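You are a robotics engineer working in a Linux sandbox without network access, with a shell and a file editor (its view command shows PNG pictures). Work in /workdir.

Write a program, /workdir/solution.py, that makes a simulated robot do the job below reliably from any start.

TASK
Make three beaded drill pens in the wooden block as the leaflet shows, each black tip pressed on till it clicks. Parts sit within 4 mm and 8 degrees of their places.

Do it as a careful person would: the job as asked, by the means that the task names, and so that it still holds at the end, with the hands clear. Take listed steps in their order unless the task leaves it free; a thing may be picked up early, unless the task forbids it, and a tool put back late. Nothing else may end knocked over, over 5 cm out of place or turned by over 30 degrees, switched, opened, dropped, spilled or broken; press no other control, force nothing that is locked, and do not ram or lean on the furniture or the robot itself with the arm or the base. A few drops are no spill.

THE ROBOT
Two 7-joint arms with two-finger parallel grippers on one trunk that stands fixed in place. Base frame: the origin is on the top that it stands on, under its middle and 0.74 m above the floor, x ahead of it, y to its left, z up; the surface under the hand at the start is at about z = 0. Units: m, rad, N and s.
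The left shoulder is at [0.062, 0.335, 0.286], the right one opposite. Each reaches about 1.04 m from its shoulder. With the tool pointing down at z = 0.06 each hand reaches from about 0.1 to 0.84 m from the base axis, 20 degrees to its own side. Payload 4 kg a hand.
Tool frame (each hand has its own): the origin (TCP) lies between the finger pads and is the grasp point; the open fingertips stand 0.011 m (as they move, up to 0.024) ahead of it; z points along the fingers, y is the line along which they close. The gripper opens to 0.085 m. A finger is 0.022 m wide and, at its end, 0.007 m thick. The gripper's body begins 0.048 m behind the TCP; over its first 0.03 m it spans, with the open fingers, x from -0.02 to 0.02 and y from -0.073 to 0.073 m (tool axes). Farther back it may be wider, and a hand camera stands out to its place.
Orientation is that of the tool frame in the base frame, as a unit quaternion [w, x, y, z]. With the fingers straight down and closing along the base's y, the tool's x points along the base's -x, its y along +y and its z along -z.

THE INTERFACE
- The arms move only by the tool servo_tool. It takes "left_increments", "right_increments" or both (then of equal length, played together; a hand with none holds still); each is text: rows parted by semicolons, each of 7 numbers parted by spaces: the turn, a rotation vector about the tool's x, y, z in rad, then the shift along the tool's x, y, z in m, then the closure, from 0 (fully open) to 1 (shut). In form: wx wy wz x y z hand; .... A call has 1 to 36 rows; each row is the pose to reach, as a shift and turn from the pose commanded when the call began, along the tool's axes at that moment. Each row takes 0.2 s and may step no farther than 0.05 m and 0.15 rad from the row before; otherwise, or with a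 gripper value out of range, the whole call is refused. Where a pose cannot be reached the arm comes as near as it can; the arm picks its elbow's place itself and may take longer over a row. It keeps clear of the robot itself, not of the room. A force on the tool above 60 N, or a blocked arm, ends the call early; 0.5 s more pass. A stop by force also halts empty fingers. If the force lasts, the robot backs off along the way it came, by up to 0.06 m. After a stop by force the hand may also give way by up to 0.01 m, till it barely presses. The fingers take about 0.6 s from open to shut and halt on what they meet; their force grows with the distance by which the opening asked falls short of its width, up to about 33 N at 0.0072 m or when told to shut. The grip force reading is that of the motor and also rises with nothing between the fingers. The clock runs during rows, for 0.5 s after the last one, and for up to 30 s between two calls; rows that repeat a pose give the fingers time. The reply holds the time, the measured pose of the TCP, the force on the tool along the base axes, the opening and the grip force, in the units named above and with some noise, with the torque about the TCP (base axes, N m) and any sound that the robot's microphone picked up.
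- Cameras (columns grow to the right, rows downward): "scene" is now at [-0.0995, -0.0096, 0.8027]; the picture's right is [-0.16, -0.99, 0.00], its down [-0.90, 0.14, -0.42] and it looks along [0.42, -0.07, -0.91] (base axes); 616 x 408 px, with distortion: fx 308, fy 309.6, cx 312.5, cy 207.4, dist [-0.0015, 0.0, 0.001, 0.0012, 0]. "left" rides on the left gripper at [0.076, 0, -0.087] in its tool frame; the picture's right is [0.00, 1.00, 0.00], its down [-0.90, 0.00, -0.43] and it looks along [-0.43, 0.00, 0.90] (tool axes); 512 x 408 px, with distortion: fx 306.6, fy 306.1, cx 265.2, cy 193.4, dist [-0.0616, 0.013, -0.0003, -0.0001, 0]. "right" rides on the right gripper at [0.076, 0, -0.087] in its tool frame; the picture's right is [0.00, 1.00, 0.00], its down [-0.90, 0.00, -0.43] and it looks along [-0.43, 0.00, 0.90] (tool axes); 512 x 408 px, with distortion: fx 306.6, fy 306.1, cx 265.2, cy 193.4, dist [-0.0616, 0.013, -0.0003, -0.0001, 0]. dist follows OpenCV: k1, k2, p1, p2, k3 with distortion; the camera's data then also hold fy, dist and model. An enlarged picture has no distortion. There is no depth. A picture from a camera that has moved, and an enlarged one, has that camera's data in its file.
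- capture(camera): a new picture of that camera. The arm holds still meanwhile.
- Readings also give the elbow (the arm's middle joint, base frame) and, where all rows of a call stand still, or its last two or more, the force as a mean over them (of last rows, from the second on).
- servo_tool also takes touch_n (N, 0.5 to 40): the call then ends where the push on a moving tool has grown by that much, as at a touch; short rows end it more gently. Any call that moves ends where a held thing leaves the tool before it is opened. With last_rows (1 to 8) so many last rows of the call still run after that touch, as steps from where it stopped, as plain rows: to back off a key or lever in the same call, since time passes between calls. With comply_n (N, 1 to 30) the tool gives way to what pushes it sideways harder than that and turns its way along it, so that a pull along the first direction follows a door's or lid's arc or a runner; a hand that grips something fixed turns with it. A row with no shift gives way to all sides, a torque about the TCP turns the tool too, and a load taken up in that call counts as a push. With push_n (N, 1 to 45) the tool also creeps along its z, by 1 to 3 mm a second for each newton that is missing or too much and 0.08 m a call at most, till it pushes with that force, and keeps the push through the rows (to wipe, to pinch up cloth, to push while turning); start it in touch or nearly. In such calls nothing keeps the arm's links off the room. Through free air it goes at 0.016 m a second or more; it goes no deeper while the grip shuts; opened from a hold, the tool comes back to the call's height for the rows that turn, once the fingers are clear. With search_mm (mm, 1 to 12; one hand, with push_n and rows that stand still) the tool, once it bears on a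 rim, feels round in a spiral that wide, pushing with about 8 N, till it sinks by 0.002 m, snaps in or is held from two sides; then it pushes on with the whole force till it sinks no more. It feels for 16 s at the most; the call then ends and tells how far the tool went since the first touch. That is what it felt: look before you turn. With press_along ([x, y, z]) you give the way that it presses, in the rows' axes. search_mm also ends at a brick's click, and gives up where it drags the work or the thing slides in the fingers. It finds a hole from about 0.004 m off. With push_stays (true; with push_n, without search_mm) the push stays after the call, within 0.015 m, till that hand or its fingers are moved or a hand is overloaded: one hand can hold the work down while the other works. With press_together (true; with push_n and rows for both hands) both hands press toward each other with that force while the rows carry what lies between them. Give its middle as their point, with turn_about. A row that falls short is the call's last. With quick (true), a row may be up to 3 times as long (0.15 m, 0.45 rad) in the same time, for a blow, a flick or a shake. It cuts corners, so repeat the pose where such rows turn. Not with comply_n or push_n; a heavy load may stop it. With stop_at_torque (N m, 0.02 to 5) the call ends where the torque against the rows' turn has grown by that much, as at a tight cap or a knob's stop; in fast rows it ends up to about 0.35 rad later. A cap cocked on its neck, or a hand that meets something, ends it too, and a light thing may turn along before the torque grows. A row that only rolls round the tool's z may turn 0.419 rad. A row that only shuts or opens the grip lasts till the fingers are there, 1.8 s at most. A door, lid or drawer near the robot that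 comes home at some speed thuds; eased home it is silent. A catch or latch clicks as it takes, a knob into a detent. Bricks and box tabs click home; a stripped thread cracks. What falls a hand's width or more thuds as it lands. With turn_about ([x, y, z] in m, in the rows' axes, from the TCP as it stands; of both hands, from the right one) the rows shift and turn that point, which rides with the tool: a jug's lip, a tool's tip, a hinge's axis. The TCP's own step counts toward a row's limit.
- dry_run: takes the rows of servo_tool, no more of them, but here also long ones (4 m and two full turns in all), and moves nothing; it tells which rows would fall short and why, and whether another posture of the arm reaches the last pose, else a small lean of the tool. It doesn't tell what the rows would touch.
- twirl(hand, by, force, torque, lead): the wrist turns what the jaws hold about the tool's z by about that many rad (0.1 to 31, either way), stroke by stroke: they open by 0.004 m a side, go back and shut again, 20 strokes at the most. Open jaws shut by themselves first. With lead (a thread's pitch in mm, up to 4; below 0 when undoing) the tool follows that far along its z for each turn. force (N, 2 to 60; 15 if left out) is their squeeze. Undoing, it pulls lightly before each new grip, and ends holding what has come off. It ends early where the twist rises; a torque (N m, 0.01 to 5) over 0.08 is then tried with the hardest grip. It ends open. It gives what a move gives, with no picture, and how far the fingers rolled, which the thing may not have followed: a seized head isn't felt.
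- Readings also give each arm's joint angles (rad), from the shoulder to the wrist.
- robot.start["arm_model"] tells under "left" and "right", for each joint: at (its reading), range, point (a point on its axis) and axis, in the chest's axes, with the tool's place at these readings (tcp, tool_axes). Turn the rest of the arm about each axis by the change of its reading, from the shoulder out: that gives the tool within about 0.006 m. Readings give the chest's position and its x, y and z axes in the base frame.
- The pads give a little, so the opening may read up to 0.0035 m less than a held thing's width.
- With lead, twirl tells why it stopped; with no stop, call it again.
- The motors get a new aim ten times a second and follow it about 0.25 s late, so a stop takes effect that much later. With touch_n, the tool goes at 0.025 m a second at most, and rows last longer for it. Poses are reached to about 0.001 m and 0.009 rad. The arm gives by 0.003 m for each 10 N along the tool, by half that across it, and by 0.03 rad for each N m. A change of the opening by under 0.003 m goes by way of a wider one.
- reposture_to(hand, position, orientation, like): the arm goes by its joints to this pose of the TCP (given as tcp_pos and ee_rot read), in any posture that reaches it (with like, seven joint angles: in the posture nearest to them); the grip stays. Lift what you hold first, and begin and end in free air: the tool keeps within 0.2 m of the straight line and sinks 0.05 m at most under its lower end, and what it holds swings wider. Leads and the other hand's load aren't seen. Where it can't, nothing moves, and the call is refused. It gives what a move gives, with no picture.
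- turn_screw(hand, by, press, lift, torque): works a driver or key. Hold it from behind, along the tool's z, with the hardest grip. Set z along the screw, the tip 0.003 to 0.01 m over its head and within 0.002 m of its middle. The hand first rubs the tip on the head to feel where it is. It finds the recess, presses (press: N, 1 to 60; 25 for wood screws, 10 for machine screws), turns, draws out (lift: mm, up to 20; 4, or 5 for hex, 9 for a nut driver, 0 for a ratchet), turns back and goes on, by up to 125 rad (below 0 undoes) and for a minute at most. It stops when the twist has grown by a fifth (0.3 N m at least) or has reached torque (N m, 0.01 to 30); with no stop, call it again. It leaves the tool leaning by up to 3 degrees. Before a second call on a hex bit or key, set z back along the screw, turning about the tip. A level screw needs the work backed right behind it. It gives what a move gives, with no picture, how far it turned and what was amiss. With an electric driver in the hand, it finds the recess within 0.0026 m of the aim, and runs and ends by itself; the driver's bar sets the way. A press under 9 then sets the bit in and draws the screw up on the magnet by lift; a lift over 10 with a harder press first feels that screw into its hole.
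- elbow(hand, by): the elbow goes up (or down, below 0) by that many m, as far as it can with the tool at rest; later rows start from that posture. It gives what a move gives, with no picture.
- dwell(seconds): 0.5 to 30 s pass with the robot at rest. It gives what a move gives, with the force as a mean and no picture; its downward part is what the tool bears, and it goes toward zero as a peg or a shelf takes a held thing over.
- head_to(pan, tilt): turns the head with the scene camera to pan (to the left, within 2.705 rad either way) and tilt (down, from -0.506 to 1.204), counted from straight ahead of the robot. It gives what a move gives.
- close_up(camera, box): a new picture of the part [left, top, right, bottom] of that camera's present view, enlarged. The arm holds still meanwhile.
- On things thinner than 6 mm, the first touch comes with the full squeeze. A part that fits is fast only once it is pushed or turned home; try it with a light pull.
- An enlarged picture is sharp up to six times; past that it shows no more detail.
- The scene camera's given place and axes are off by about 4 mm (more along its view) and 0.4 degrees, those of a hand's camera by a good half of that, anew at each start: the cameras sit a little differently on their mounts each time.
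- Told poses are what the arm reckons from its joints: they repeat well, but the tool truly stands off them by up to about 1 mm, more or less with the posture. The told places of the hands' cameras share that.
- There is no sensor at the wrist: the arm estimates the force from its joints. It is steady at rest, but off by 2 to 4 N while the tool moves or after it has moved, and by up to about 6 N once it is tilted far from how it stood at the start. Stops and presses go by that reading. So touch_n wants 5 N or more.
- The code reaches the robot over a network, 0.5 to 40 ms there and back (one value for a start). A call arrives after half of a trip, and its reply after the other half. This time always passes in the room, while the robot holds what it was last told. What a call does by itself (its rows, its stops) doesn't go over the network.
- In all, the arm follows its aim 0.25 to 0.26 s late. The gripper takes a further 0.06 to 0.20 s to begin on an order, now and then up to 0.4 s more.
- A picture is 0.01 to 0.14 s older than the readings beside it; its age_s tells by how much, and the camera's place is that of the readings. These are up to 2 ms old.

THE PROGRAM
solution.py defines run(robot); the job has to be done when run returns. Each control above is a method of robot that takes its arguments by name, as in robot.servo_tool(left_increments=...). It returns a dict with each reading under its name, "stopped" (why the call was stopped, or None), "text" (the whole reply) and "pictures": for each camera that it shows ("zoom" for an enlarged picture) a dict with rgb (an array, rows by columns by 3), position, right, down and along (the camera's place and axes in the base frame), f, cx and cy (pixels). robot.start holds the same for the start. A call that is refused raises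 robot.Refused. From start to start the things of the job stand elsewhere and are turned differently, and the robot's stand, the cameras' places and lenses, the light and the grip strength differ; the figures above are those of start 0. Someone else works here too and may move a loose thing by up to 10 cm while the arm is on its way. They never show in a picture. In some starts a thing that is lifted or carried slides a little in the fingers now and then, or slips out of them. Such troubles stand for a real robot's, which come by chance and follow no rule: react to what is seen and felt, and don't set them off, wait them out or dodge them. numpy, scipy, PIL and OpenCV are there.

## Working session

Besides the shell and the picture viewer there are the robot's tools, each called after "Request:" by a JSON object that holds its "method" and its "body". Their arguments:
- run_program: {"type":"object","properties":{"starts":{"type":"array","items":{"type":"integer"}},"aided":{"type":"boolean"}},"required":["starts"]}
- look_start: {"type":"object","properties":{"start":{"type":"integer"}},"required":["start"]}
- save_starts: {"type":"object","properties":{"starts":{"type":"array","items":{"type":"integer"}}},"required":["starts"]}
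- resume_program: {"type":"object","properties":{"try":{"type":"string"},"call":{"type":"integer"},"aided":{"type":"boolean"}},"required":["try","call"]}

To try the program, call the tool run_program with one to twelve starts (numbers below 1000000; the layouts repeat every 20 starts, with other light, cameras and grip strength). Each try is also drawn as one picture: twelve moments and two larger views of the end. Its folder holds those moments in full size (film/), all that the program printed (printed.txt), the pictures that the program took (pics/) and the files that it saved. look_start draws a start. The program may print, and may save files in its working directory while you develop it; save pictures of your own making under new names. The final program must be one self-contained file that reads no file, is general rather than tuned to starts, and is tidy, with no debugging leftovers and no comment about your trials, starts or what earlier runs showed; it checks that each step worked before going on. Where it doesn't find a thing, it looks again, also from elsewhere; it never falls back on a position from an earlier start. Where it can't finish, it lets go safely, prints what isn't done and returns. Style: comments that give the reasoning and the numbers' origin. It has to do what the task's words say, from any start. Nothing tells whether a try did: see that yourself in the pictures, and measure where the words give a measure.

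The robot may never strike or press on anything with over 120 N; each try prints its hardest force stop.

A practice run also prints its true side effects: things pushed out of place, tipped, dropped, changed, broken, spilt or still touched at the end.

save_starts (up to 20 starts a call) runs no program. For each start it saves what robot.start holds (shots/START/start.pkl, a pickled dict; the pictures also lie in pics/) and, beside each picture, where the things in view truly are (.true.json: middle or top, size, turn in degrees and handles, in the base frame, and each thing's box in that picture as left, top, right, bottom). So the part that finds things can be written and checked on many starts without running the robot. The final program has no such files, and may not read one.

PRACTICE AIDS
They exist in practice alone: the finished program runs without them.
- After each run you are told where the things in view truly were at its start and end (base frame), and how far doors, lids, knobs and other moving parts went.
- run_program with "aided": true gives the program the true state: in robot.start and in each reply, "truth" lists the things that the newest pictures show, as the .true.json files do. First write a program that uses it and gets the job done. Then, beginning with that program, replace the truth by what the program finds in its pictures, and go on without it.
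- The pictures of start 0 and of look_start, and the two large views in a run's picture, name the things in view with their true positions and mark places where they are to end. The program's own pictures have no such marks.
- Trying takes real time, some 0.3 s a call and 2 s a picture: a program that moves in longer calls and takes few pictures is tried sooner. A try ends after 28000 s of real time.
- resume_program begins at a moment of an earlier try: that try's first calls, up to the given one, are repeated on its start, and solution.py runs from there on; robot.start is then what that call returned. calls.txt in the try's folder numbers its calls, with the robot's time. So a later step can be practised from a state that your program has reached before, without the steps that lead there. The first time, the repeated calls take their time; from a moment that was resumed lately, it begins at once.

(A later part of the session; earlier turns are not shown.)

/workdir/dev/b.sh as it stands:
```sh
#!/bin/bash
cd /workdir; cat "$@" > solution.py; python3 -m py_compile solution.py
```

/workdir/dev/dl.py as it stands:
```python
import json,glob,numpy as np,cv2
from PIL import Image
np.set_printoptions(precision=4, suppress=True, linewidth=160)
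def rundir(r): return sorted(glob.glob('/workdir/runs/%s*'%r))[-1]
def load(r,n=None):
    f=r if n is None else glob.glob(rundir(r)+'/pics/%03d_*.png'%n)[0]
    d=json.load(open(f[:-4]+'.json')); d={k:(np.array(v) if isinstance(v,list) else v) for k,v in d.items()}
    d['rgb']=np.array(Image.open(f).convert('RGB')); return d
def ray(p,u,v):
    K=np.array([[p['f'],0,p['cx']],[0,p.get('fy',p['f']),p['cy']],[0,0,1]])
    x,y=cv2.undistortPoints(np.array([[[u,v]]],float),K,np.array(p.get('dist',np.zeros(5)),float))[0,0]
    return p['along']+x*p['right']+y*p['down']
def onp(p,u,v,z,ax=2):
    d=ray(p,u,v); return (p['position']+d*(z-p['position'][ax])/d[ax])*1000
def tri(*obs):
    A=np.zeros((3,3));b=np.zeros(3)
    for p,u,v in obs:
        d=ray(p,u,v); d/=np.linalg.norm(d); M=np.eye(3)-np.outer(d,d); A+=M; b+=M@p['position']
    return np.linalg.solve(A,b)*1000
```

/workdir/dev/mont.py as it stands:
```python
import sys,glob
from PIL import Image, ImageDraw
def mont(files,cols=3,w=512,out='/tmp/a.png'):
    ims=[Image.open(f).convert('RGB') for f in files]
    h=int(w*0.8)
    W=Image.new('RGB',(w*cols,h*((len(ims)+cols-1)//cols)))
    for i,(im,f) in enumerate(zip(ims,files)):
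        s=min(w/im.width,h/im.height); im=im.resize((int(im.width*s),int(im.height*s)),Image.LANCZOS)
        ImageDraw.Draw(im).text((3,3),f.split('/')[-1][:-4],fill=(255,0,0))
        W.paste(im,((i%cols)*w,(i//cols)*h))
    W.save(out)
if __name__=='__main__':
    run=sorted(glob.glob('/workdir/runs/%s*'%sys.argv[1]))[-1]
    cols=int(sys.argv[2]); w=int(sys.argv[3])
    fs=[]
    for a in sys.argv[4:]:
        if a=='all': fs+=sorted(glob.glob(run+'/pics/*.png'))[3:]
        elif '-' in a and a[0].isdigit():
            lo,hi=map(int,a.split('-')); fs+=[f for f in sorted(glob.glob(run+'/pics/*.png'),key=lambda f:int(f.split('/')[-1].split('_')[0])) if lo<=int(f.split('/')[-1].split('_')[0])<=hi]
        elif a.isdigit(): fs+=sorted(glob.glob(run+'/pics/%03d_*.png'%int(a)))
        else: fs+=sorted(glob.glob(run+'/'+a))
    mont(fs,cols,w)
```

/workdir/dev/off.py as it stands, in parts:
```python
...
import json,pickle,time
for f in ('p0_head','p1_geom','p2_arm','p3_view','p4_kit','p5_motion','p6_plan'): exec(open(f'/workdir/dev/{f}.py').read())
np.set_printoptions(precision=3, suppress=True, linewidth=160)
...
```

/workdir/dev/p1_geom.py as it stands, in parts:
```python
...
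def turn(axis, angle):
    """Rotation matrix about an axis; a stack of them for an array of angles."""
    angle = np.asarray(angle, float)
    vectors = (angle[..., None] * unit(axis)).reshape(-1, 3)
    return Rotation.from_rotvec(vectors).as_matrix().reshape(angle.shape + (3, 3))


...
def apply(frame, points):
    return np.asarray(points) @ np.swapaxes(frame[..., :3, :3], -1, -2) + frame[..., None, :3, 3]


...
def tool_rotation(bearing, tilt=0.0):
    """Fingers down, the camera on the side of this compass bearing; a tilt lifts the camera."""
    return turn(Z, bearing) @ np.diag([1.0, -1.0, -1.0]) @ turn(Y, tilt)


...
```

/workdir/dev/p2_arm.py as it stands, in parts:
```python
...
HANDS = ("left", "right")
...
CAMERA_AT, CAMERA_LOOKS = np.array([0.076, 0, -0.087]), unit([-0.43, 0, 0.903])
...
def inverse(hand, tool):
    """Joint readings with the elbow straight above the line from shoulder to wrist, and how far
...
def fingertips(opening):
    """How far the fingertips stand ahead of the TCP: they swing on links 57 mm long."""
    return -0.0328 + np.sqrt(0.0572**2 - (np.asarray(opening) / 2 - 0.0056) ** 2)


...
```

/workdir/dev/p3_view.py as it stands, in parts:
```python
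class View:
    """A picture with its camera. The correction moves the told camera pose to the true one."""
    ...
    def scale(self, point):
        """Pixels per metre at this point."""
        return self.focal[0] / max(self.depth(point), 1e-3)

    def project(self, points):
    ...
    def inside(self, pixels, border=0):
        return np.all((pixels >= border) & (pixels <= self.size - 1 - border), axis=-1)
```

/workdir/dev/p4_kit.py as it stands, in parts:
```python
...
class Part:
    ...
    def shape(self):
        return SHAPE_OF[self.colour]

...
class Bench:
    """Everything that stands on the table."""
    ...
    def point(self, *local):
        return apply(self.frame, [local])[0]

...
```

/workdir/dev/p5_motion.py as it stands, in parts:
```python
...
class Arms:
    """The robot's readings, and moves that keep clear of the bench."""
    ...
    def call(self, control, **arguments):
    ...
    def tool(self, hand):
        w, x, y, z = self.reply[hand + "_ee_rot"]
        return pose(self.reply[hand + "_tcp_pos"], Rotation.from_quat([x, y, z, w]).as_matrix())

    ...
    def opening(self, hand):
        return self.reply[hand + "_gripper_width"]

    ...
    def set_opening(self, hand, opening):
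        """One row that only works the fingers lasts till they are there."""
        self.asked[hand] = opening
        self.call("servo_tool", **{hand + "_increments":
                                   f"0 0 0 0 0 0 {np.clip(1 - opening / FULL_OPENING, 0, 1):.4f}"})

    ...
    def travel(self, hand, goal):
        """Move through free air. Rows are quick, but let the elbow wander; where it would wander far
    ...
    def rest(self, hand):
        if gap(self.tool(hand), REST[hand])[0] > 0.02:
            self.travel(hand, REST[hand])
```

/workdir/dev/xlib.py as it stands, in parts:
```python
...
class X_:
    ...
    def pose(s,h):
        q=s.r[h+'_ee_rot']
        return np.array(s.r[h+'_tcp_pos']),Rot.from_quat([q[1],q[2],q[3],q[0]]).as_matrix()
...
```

View /tmp/a.png

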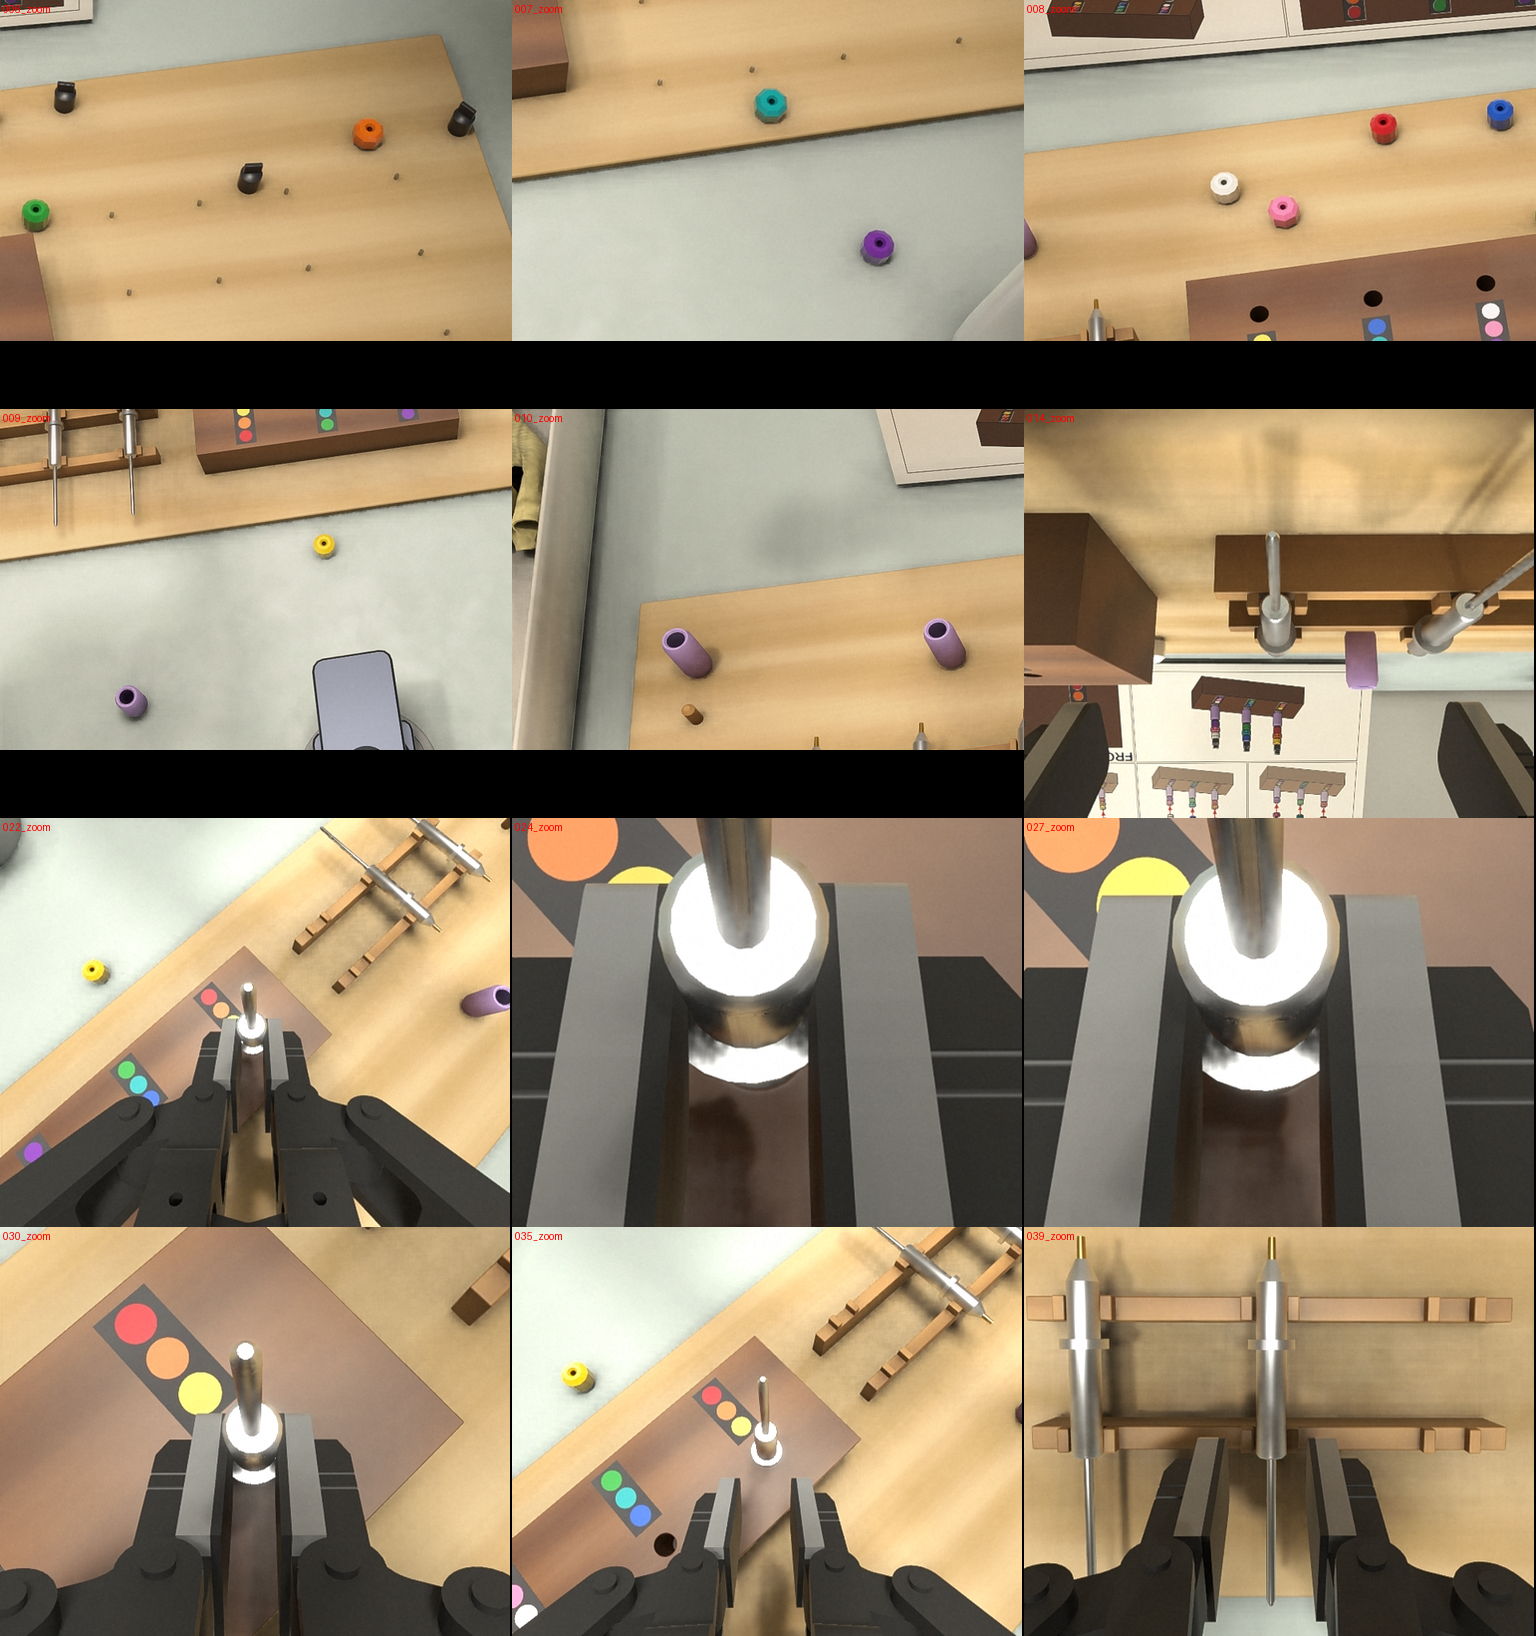

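```bash
cd /workdir && cat > /tmp/m.py <<'E'
exec(open('/workdir/dev/dl.py').read())
p=load('007',39)
for v in (10,32,54,113,122,231,378): print(v,onp(p,247,v,0.034))
a=load('007',30); b=load('007',35); c=load('007',22)
print('red dot',tri((a,135,1323-1227),(b,711-512,1395-1227),(c,208,996-818)))
s=load('007',9); 
print(tri((a,135,1323-1227),(b,711-512,1395-1227),(c,208,996-818),(s,245*616/512,(436-409)*616/512)))
print('yellow',tri((a,199,1393-1227),(b,741-512,1426-1227),(s,243*616/512,(410-409)*616/512)))
E
python3 /tmp/m.py; python3 dev/mont.py 007 3 512 13 21 23 29 34 38
```

```text
10 [347.7386 218.3195  34.    ]
32 [340.9267 218.2796  34.    ]
54 [334.0604 218.2395  34.    ]
113 [315.373  218.1302  34.    ]
122 [312.4868 218.1133  34.    ]
231 [276.7595 217.9043  34.    ]
378 [226.2017 217.6085  34.    ]
red dot [271.4939  58.2558  47.1223]
[269.515   58.5262  41.5046]
yellow [293.4063  58.642   40.3304]
```

View /tmp/a.png

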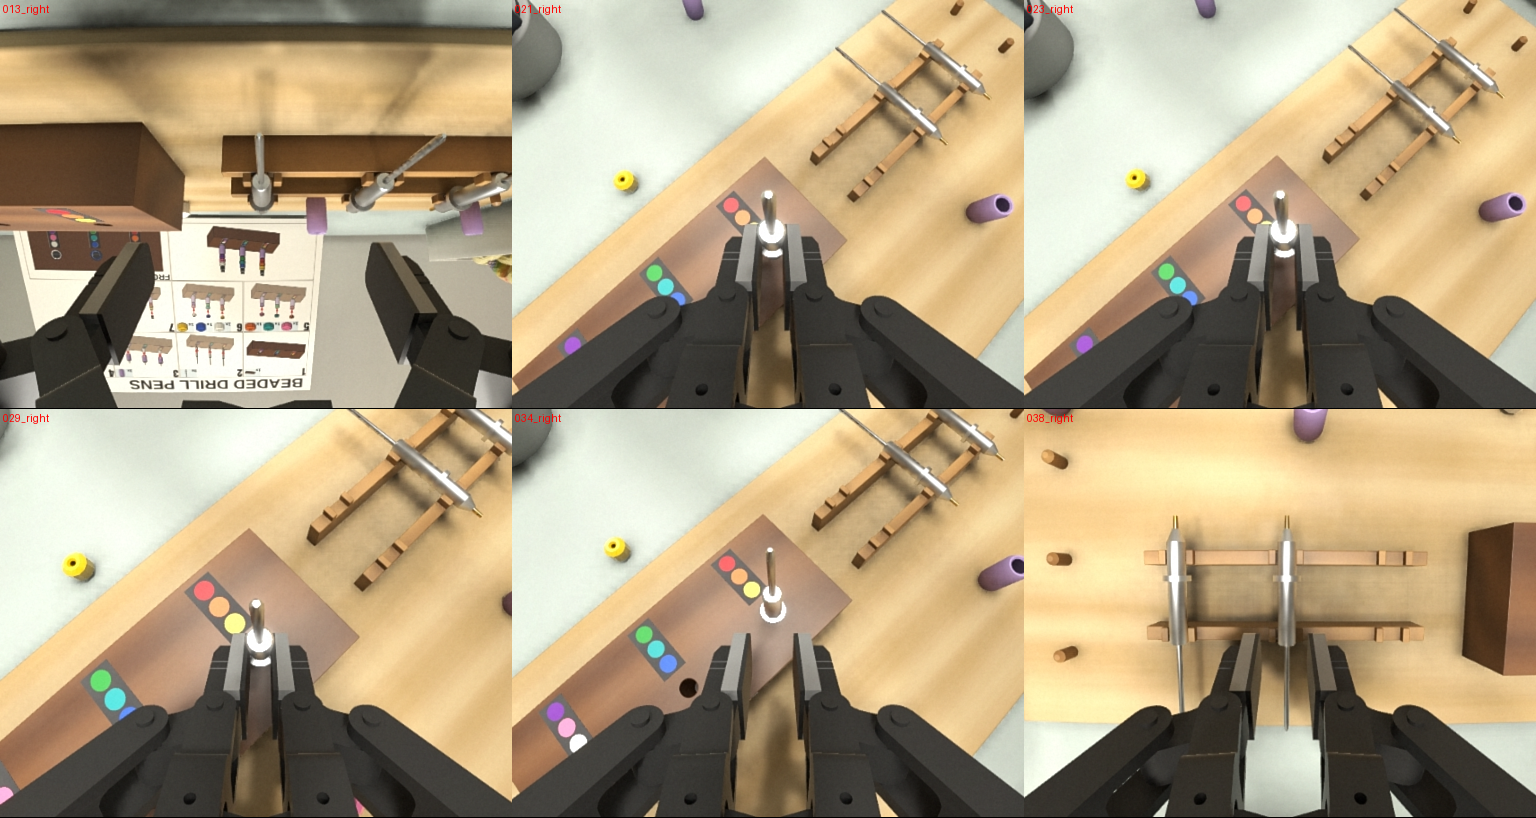

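```bash
cd /workdir
cat > dev/e5.py <<'E'

import time, pickle
np.set_printoptions(precision=4, suppress=True, linewidth=160)
LOG=[]
def zoom(a,h,v,P,size,tag):
    u=v.project(P); half=max(v.scale(P)*size/2,v.size[1]/12)
    hw=half*v.size[0]/v.size[1]
    u=np.clip(u,[hw,half],v.size-[hw,half])
    r=a.call('close_up',camera=h,box=[int(u[0]-hw),int(u[1]-half),int(u[0]+hw),int(u[1]+half)])
    LOG.append(dict(tag=tag,hand=h,tool=a.tool(h),pic=r['pictures']['zoom'],opening=a.opening(h),P=P))
def cap(a,h,tag):
    r=a.call('capture',camera=h); LOG.append(dict(tag=tag,hand=h,tool=a.tool(h),pic=r['pictures'][h],opening=a.opening(h))); return View(r['pictures'][h])
def run(robot):
    a=Arms(robot); t0=time.time()
    T=robot.start['truth']; b=[t for t in T if 'silver' in t['name']][0]['centre']; F=pose([b[0]+0.029,b[1]-0.280,0])
    a.bench=B=Bench(F,F@pose([0.19,0.05,0],turn(Y,0.6)),[])
    for h in HANDS: a.rest(h)
    for h in HANDS:
        for w in (0.085,0.05,0.02):
            a.set_opening(h,w); v=cap(a,h,'fingers wide')
            for s in (1,-1): zoom(a,h,v,apply(a.tool(h),[[0.005,s*(w/2+0.003),fingertips(w)-0.01]])[0],0.045,'finger%d'%s)
        a.set_opening(h,0.085)
        P=B.point(-0.025,0,0.049)
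        for bearing,tilt,d in ((0,0,0.2),(1.5,0,0.2),(-1.5,0,0.2),(2.2,0,0.17),(-2.2,0,0.17),(0,-0.3,0.17),(1.57,-0.3,0.25),(-1.57,-0.3,0.25),(0,0.4,0.3),(3.14,-0.35,0.2)):
            R=tool_rotation(bearing,tilt); G=pose(P-R@(CAMERA_AT+d*CAMERA_LOOKS),R)
            if inverse(h,G)[1]<0: continue
            try: a.travel(h,G)
            except Trouble as e: print(e); continue
            a.call('dwell',seconds=0.5)
            v=cap(a,h,'block wide'); zoom(a,h,v,P,0.15,'block')
        a.rest(h)
    print('real',time.time()-t0,'sim',a.reply['clock'])
    pickle.dump(LOG,open('log.pkl','wb'))
E
dev/b.sh dev/p[0-6]*.py dev/e5.py
```

```text
(no output)
```

Request:
{"method": "run_program", "body": {"starts": [0,8,14], "aided": true}}

```text
start 0: the program ran to its end; ended at 123 s after 102 calls; force stops 0; side effects: none; picture: runs/008_start0/film.png
truly, at the start (base frame, m): silver pen barrel middle [0.286, 0.275, 0.034], turned 90.0 degrees; lilac pen grip middle [0.086, 0.166, 0.017], turned -54.0 degrees; red bead middle [0.453, -0.026, 0.017], turned -158.0 degrees; orange bead middle [0.401, -0.334, 0.016], turned 102.0 degrees; yellow bead middle [0.188, 0.011, 0.008], turned -10.0 degrees; silver pen barrel middle [0.286, 0.215, 0.034], turned 90.0 degrees; lilac pen grip middle [0.404, 0.202, 0.026], turned 116.0 degrees; green bead middle [0.374, -0.118, 0.017], turned -35.0 degrees; teal bead middle [0.234, -0.224, 0.016], turned 14.0 degrees; blue bead middle [0.452, -0.1, 0.017], turned -24.0 degrees; silver pen barrel middle [0.286, 0.155, 0.034], turned 90.0 degrees; lilac pen grip middle [0.421, 0.355, 0.026], turned 168.0 degrees; purple bead middle [0.143, -0.265, 0.008], turned -125.0 degrees; pink bead middle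 [0.402, 0.042, 0.016], turned -179.0 degrees; white bead middle [0.424, 0.076, 0.017], turned 164.0 degrees; black placer tip middle [0.379, -0.253, 0.021], turned -96.0 degrees
truly, at the end (base frame, m): silver pen barrel middle [0.286, 0.275, 0.034], turned 90.0 degrees; lilac pen grip middle [0.086, 0.166, 0.017], turned -54.0 degrees; red bead middle [0.453, -0.026, 0.017], turned -158.0 degrees; orange bead middle [0.401, -0.334, 0.016], turned 102.0 degrees; yellow bead middle [0.188, 0.011, 0.008], turned -10.0 degrees; silver pen barrel middle [0.286, 0.215, 0.034], turned 90.0 degrees; lilac pen grip middle [0.404, 0.202, 0.026], turned 116.0 degrees; green bead middle [0.374, -0.118, 0.017], turned -35.0 degrees; teal bead middle [0.234, -0.224, 0.016], turned 14.0 degrees; blue bead middle [0.452, -0.1, 0.017], turned -24.0 degrees; silver pen barrel middle [0.286, 0.155, 0.034], turned 90.0 degrees; lilac pen grip middle [0.421, 0.355, 0.026], turned 168.0 degrees; purple bead middle [0.143, -0.265, 0.008], turned -125.0 degrees; pink bead middle [0.402, 0.042, 0.016], turned -179.0 degrees; white bead middle [0.424, 0.076, 0.017], turned 164.0 degrees; black placer tip middle [0.379, -0.253, 0.021], turned -96.0 degrees
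real 172.7929072380066 sim 123.3

start 8: the program ran to its end; ended at 136 s after 102 calls; force stops 0; side effects: none; picture: runs/008_start8/film.png
truly, at the start (base frame, m): silver pen barrel middle [0.286, 0.275, 0.034], turned 90.0 degrees; lilac pen grip middle [0.222, 0.377, 0.026], turned -143.0 degrees; red bead middle [0.47, -0.125, 0.017], turned -43.0 degrees; orange bead middle [0.218, -0.254, 0.016], turned 8.0 degrees; yellow bead middle [0.406, -0.065, 0.017], turned -10.0 degrees; silver pen barrel middle [0.286, 0.215, 0.034], turned 90.0 degrees; lilac pen grip middle [0.233, 0.339, 0.026], turned 23.0 degrees; green bead middle [0.465, -0.323, 0.017], turned 80.0 degrees; teal bead middle [0.439, -0.211, 0.016], turned 65.0 degrees; blue bead middle [0.335, -0.158, 0.017], turned 132.0 degrees; silver pen barrel middle [0.286, 0.155, 0.034], turned 90.0 degrees; lilac pen grip middle [0.495, 0.11, 0.008], turned 102.0 degrees; purple bead middle [0.364, -0.311, 0.017], turned 14.0 degrees; pink bead middle [0.15, -0.227, 0.007], turned 54.0 degrees; white bead middle [0.404, -0.005, 0.017], turned 2.0 degrees; black placer tip middle [0.216, -0.086, 0.021], turned 129.0 degrees
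truly, at the end (base frame, m): silver pen barrel middle [0.286, 0.275, 0.034], turned 90.0 degrees; lilac pen grip middle [0.222, 0.377, 0.026], turned -143.0 degrees; red bead middle [0.47, -0.125, 0.017], turned -43.0 degrees; orange bead middle [0.218, -0.254, 0.016], turned 8.0 degrees; yellow bead middle [0.406, -0.065, 0.017], turned -10.0 degrees; silver pen barrel middle [0.286, 0.215, 0.034], turned 90.0 degrees; lilac pen grip middle [0.233, 0.339, 0.026], turned 23.0 degrees; green bead middle [0.465, -0.323, 0.017], turned 80.0 degrees; teal bead middle [0.439, -0.211, 0.016], turned 65.0 degrees; blue bead middle [0.335, -0.158, 0.017], turned 132.0 degrees; silver pen barrel middle [0.286, 0.155, 0.034], turned 90.0 degrees; lilac pen grip middle [0.495, 0.11, 0.008], turned 102.0 degrees; purple bead middle [0.364, -0.311, 0.017], turned 14.0 degrees; pink bead middle [0.15, -0.227, 0.007], turned 54.0 degrees; white bead middle [0.404, -0.005, 0.017], turned 2.0 degrees; black placer tip middle [0.119, -0.041, 0.012], turned -17.0 degrees
real 178.70038843154907 sim 135.7

start 14: the program ran to its end; ended at 117 s after 98 calls; force stops 0; side effects: none; picture: runs/008_start14/film.png
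truly, at the start (base frame, m): silver pen barrel middle [0.287, 0.374, 0.034], turned 90.0 degrees; lilac pen grip middle [0.406, 0.307, 0.026], turned -116.0 degrees; red bead middle [0.461, -0.18, 0.017], turned -145.0 degrees; orange bead middle [0.408, 0.096, 0.016], turned -127.0 degrees; yellow bead middle [0.201, -0.139, 0.008], turned -117.0 degrees; silver pen barrel middle [0.287, 0.314, 0.034], turned 90.0 degrees; lilac pen grip middle [0.351, 0.488, 0.026], turned -56.0 degrees; green bead middle [0.469, -0.016, 0.017], turned 31.0 degrees; teal bead middle [0.235, 0.094, 0.016], turned -118.0 degrees; blue bead middle [0.422, -0.293, 0.017], turned -107.0 degrees; silver pen barrel middle [0.287, 0.254, 0.034], turned 90.0 degrees; lilac pen grip middle [0.369, 0.139, 0.026], turned 144.0 degrees; purple bead middle [0.37, 0.075, 0.017], turned 115.0 degrees; pink bead middle [0.322, -0.378, 0.007], turned -119.0 degrees; white bead middle [0.323, -0.193, 0.017], turned -138.0 degrees; black placer tip middle [0.431, -0.047, 0.021], turned 177.0 degrees
truly, at the end (base frame, m): silver pen barrel middle [0.287, 0.374, 0.034], turned 90.0 degrees; lilac pen grip middle [0.406, 0.307, 0.026], turned -116.0 degrees; red bead middle [0.461, -0.18, 0.017], turned -145.0 degrees; orange bead middle [0.408, 0.096, 0.016], turned -127.0 degrees; yellow bead middle [0.201, -0.139, 0.008], turned -117.0 degrees; silver pen barrel middle [0.287, 0.314, 0.034], turned 90.0 degrees; lilac pen grip middle [0.351, 0.488, 0.026], turned -56.0 degrees; green bead middle [0.469, -0.016, 0.017], turned 31.0 degrees; teal bead middle [0.235, 0.094, 0.016], turned -118.0 degrees; blue bead middle [0.422, -0.293, 0.017], turned -107.0 degrees; silver pen barrel middle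 [0.287, 0.254, 0.034], turned 90.0 degrees; lilac pen grip middle [0.369, 0.139, 0.026], turned 144.0 degrees; purple bead middle [0.37, 0.075, 0.017], turned 115.0 degrees; pink bead middle [0.322, -0.378, 0.007], turned -119.0 degrees; white bead middle [0.323, -0.193, 0.017], turned -138.0 degrees; black placer tip middle [0.431, -0.047, 0.021], turned 177.0 degrees
the right arm finds no free way
real 164.39695739746094 sim 116.8
```

```bash
cd /workdir; ls runs; tail -n 3 runs/0{08,09,10}*/printed.txt
```

```text
002_start1
003_start0
004_start0
005_start0
006_start0
007_start0
008_start0
008_start14
008_start8
==> runs/008_start0/printed.txt <==
real 172.7929072380066 sim 123.3

==> runs/008_start14/printed.txt <==
the right arm finds no free way
real 164.39695739746094 sim 116.8

==> runs/008_start8/printed.txt <==
real 178.70038843154907 sim 135.7tail: cannot open 'runs/009*/printed.txt' for reading: No such file or directory
tail: cannot open 'runs/010*/printed.txt' for reading: No such file or directory
```

```bash
cd /workdir && cat > dev/lg.py <<'E'
# helpers for logs that experiment runs saved
import pickle,glob,json,time,sys
for f in ('p0_head','p1_geom','p2_arm','p3_view','p4_kit'): exec(open(f'/workdir/dev/{f}.py').read())
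from PIL import Image
np.set_printoptions(precision=3, suppress=True, linewidth=170)
def log(r): return pickle.load(open(sorted(glob.glob(f'/workdir/runs/{r}*/log.pkl'))[-1],'rb'))
def sheet(ims,cols=3,w=512,out='/tmp/a.png',tags=None):
    h=max(int(w*im.shape[0]/im.shape[1]) for im in ims); rows=-(-len(ims)//cols); W=np.zeros((rows*h,cols*w,3),np.uint8)
    for i,im in enumerate(ims):
        if im.ndim==2: im=np.dstack([im]*3)
        im=cv2.resize(np.ascontiguousarray(im).astype(np.uint8),(w,int(w*im.shape[0]/im.shape[1])),interpolation=cv2.INTER_AREA if w<im.shape[1] else cv2.INTER_CUBIC)
        if tags: cv2.putText(im,str(tags[i]),(3,13),0,0.45,(255,0,0),1)
        W[i//cols*h:i//cols*h+im.shape[0],i%cols*w:i%cols*w+w]=im
    Image.fromarray(W).save(out)
E
python3 - <<'E'
exec(open('/workdir/dev/lg.py').read())
ims=[]
for r in ('008_start0','008_start8'):
    L=log(r); ims+=[e['pic']['rgb'] for e in L if e['tag'].startswith('finger')][:6]
sheet(ims,3,480)
E
```

```text
(no output)
```

View /tmp/a.png

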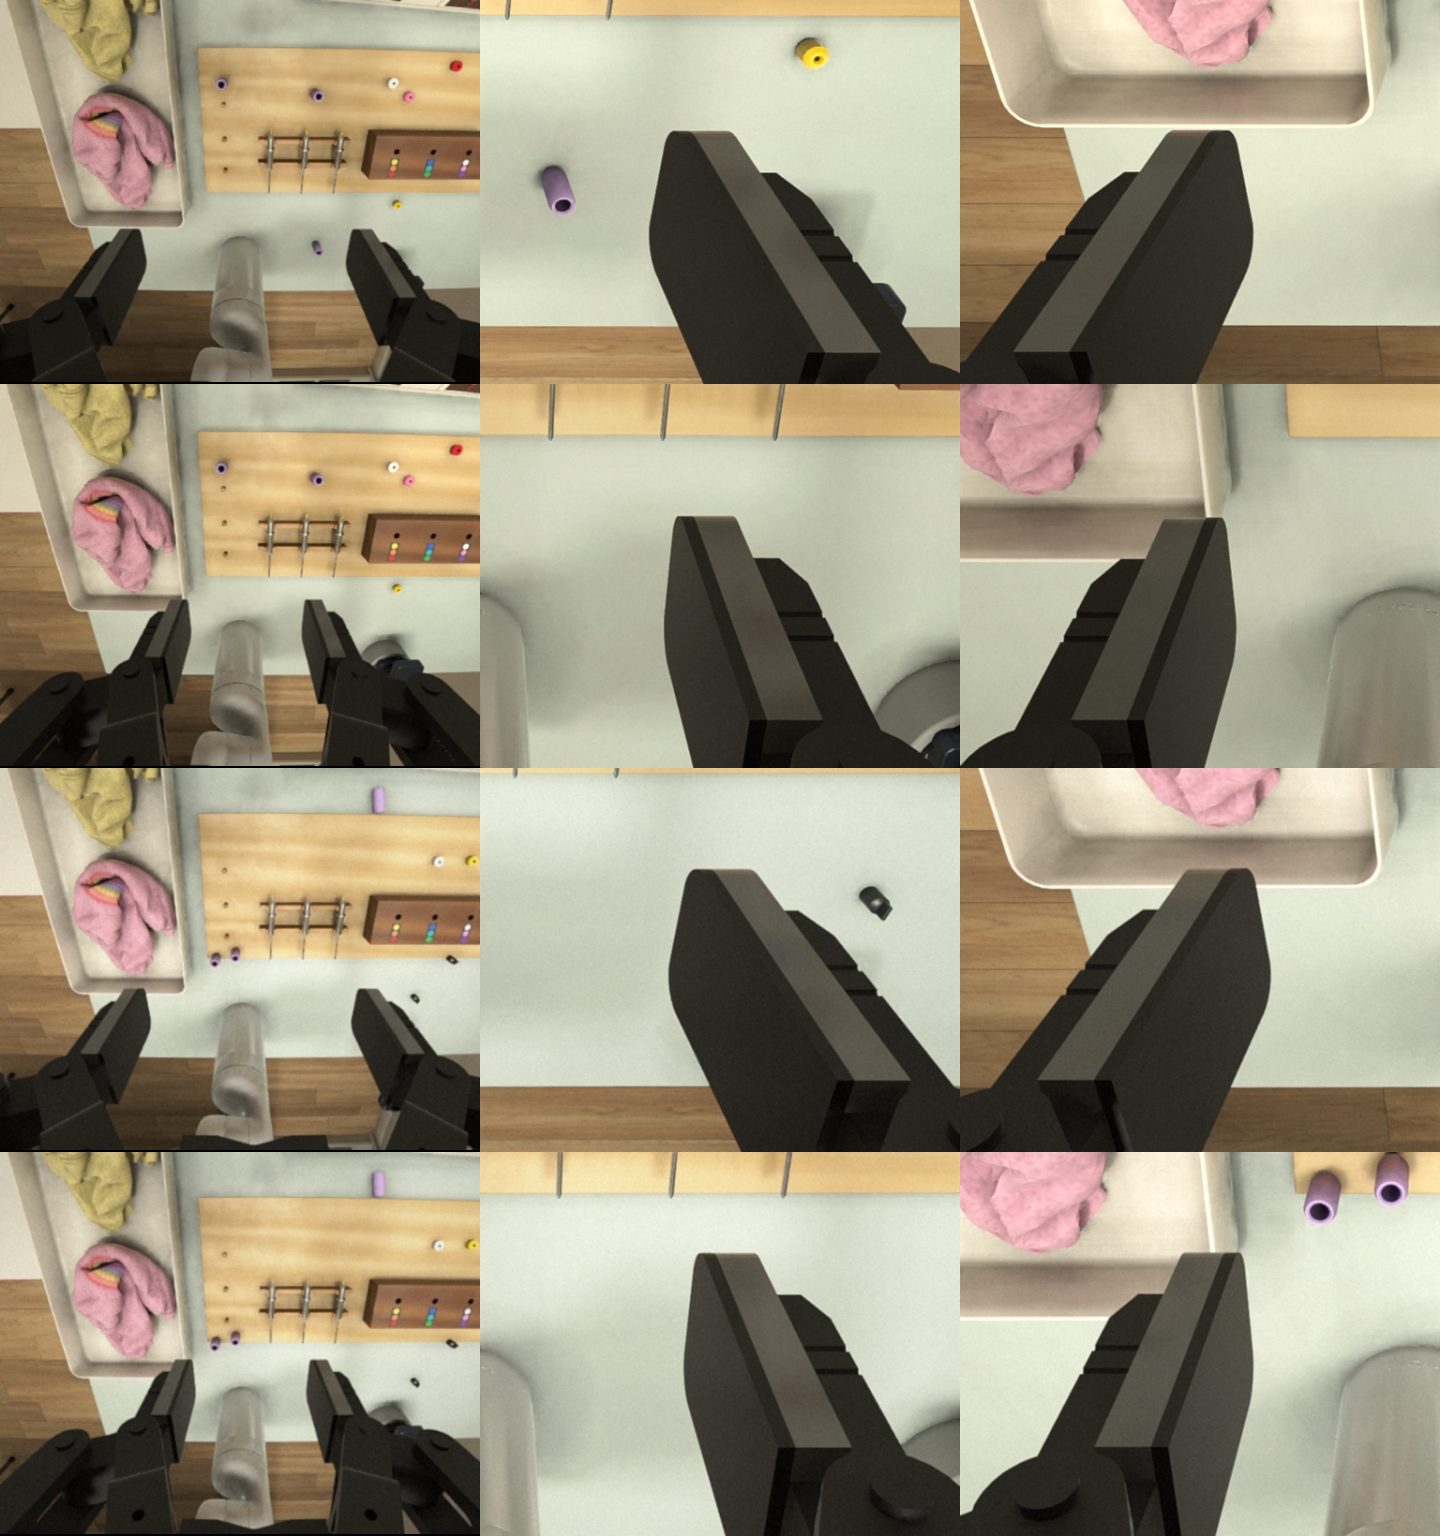

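```bash
cd /workdir && cat > /tmp/ba.py <<'E'
exec(open('/workdir/dev/lg.py').read())
from scipy.optimize import least_squares
def ortho(v,x0,x1,y0,y1,z,px):
    xs=np.arange(x1,x0,-px); ys=np.arange(y1,y0,-px)
    P=np.stack(np.broadcast_arrays(xs[:,None],ys[None],z),-1); u=v.project(P).astype(np.float32)
    return cv2.remap(v.rgb,u[...,0],u[...,1],cv2.INTER_LINEAR)
if __name__=='__main__':
    L=[e for e in log('008_start0') if e['tag']=='block']
    sheet([ortho(View(e['pic']),0.25,0.355,-0.12,0.11,0.049,0.0003) for e in L],3,512,tags=[e['hand'] for e in L])
E
python3 /tmp/ba.py
```

```text
(no output)
```

View /tmp/a.png

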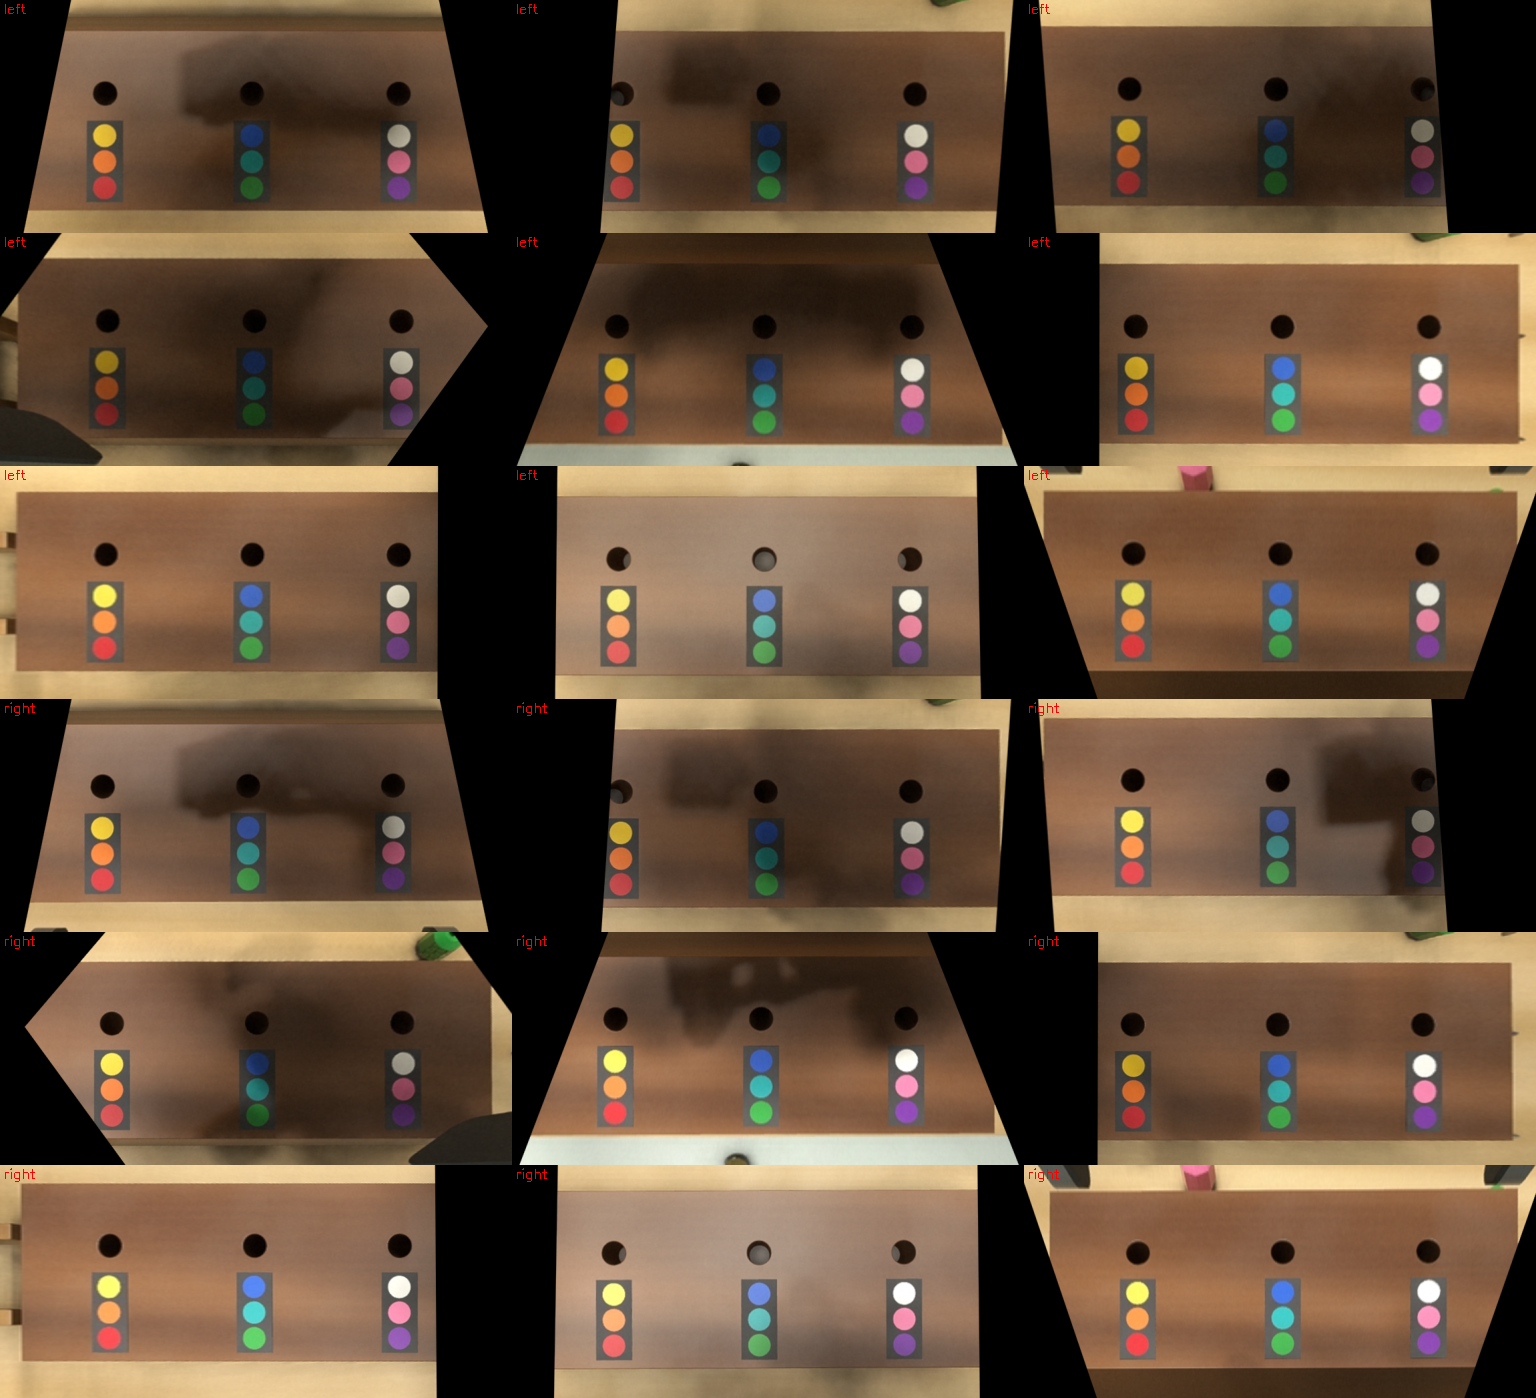

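```bash
cd /workdir && cat > /tmp/ba2.py <<'E'
__name__='x'
exec(open('/tmp/ba.py').read())
DX=np.array([0,-0.019,-0.0307,-0.0424])
def circles(v,B):
    px=0.00015; out=[]
    for i,y in enumerate((0.066,0,-0.066)):
        x0,x1,y0,y1=B[0]-0.06,B[0]+0.018,B[1]+y-0.018,B[1]+y+0.018
        c=v.project(np.array([[B[0]+dx,B[1]+y+dy,0.049] for dx in (0.01,-0.052) for dy in (-0.01,0.01)]))
        if not v.inside(c).all(): continue
        I=cv2.GaussianBlur(np.log(ortho(v,x0,x1,y0,y1,0.049,px).astype(np.float32)+15),(0,0),1.5)
        gx,gy=cv2.Sobel(I,-1,1,0),cv2.Sobel(I,-1,0,1)
        def sc(c,r):
            a=np.linspace(0,2*np.pi,90,endpoint=False); n=np.stack([np.cos(a),np.sin(a)],-1)
            u=(c[:,None]+n*r/px).astype(np.float32)
            g=cv2.remap(gx,u[...,0],u[...,1],1)*n[:,:1]+cv2.remap(gy,u[...,0],u[...,1],1)*n[:,1:]
            return np.sqrt(np.linalg.norm(g,axis=-1)).mean(-1)
        C=np.array([[(y1-B[1]-y)/px,(x1-B[0]-dx)/px] for dx in DX])
        g=np.stack(np.meshgrid(*[np.arange(-40,41,2.)]*2),-1).reshape(-1,2)
        s=sum(sc(c+g,0.0052) for c in C); C+=g[np.argmax(s)]
        g=np.stack(np.meshgrid(*[np.arange(-6,6,.25)]*2),-1).reshape(-1,2)
        for j,c in enumerate(C):
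            S=[(sc(c+g,r).max(),r,c+g[np.argmax(sc(c+g,r))]) for r in (0.0049,0.005,0.0051,0.0052,0.0053,0.0054)]
            _,r,c=max(S,key=lambda t:t[0])
            out.append((i*4+j,v.project(np.array([x1-c[1]*px,y1-c[0]*px,0.049])),r))
    return out
res={}
for run,B in (('008_start0',(0.315,-0.005)),('008_start8',(0.315,-0.005)),('008_start14',(0.316,0.094))):
  for h in HANDS:
    L=[e for e in log(run) if e['tag']=='block' and e['hand']==h]; obs=[circles(View(e['pic']),B) for e in L]
    P0=np.array([[B[0]+dx,B[1]+y] for y in (0.066,0,-0.066) for dx in DX])
    def f(x):
        C=pose(x[:3],Rotation.from_rotvec(x[3:6]).as_matrix()); P=np.column_stack([P0+x[7:].reshape(-1,2),np.full(12,0.049+x[6])]); r=[]
        for e,o in zip(L,obs):
            v=View(e['pic'],C)
            r+=[(v.project(P[k])-u)/v.scale(P[k])*1000 for k,u,_ in o]
        return np.concatenate(r+[x[:3]*20,x[3:6]*10])
    s=least_squares(f,np.zeros(31),x_scale=0.001); x=s.x; P=(P0+x[7:].reshape(-1,2))*1000
    print(run,h,'rms %.2f'%np.sqrt(np.mean(s.fun**2)),'cam',x[:3]*1000,np.degrees(x[3:6]),'z %.2f'%(49+x[6]*1000),'hole',P[4],'pitch %.2f'%((P[0,1]-P[8,1])/2),'dx',(P[:,0].reshape(3,4)-P[::4,:1]).mean(0),'yaw %.2f'%np.degrees((P[8,0]-P[0,0])/132),'r',np.mean([r for o in obs for k,_,r in o if k%4==0]).round(5),np.mean([r for o in obs for k,_,r in o if k%4]).round(5))
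    res[run,h]=pose(x[:3],Rotation.from_rotvec(x[3:6]).as_matrix())
pickle.dump(res,open('/workdir/dev/ba.pkl','wb'))
E
python3 /tmp/ba2.py
```

```text
008_start0 left rms 0.16 cam [ 0.99  -0.658  2.174] [ 0.021  0.023 -0.165] z 49.78 hole [313.576  -4.271] pitch 64.78 dx [  0.    -18.46  -29.949 -41.457] yaw 0.11 r 0.0052 0.00524
008_start0 right rms 0.16 cam [ 1.268 -0.534  1.258] [-0.03   0.334 -0.056] z 48.56 hole [315.884  -3.895] pitch 64.91 dx [  0.    -18.496 -30.005 -41.518] yaw 0.23 r 0.00521 0.00513
008_start8 left rms 0.12 cam [-1.937  2.659  2.993] [ 0.053  0.295 -0.278] z 49.63 hole [315.217  -4.981] pitch 64.79 dx [  0.    -18.455 -29.944 -41.445] yaw 0.27 r 0.0051 0.00523
008_start8 right rms 0.16 cam [-0.251  2.279 -2.806] [ 0.015 -0.027  0.104] z 49.32 hole [314.624  -5.37 ] pitch 64.68 dx [  0.    -18.523 -30.063 -41.717] yaw 0.24 r 0.00503 0.00503
008_start14 left rms 0.11 cam [-1.598  0.467 -0.08 ] [ 0.183  0.036 -0.201] z 49.21 hole [314.955  95.31 ] pitch 64.79 dx [  0.    -18.471 -29.958 -41.464] yaw 0.02 r 0.0052 0.00513
008_start14 right rms 0.09 cam [-0.936  2.287  1.718] [-0.11   0.088  0.261] z 49.23 hole [315.573  95.172] pitch 64.77 dx [  0.    -18.485 -29.986 -41.487] yaw -0.09 r 0.00506 0.00522
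```

```bash
cd /workdir && cat > /tmp/fg.py <<'E'
exec(open('/workdir/dev/lg.py').read())
C=pickle.load(open('/workdir/dev/ba.pkl','rb')); ims=[];tags=[]
for (run,h),c in list(C.items()):
    for e in log(run):
        if e['hand']==h and e['tag'] in('finger1','finger-1') and (e['opening']>0.08 or e['opening']<0.03):
            s=int(e['tag'][6:]); v=View(e['pic'],c); w=e['opening']
            zs=fingertips(w)+np.arange(0.004,-0.042,-0.0001); ys=s*(w/2+np.arange(-0.004,0.012,0.0001))
            P=np.stack(np.broadcast_arrays(0.011,ys[None],zs[:,None]),-1); u=v.project(apply(e['tool'],P)).astype(np.float32)
            im=(255*(cv2.remap(v.rgb,u[...,0],u[...,1],1)/255)**0.5).astype(np.uint8)
            for z in (40,415): im[z,::4]=(255,0,0)
            for y in (40,110): im[::4,y]=(255,0,0)
            ims.append(im); tags.append('%s%d %d'%(h[0],s,w*1000))
sheet(ims,12,130,tags=tags)
E
python3 /tmp/fg.py
```

```text
(no output)
```

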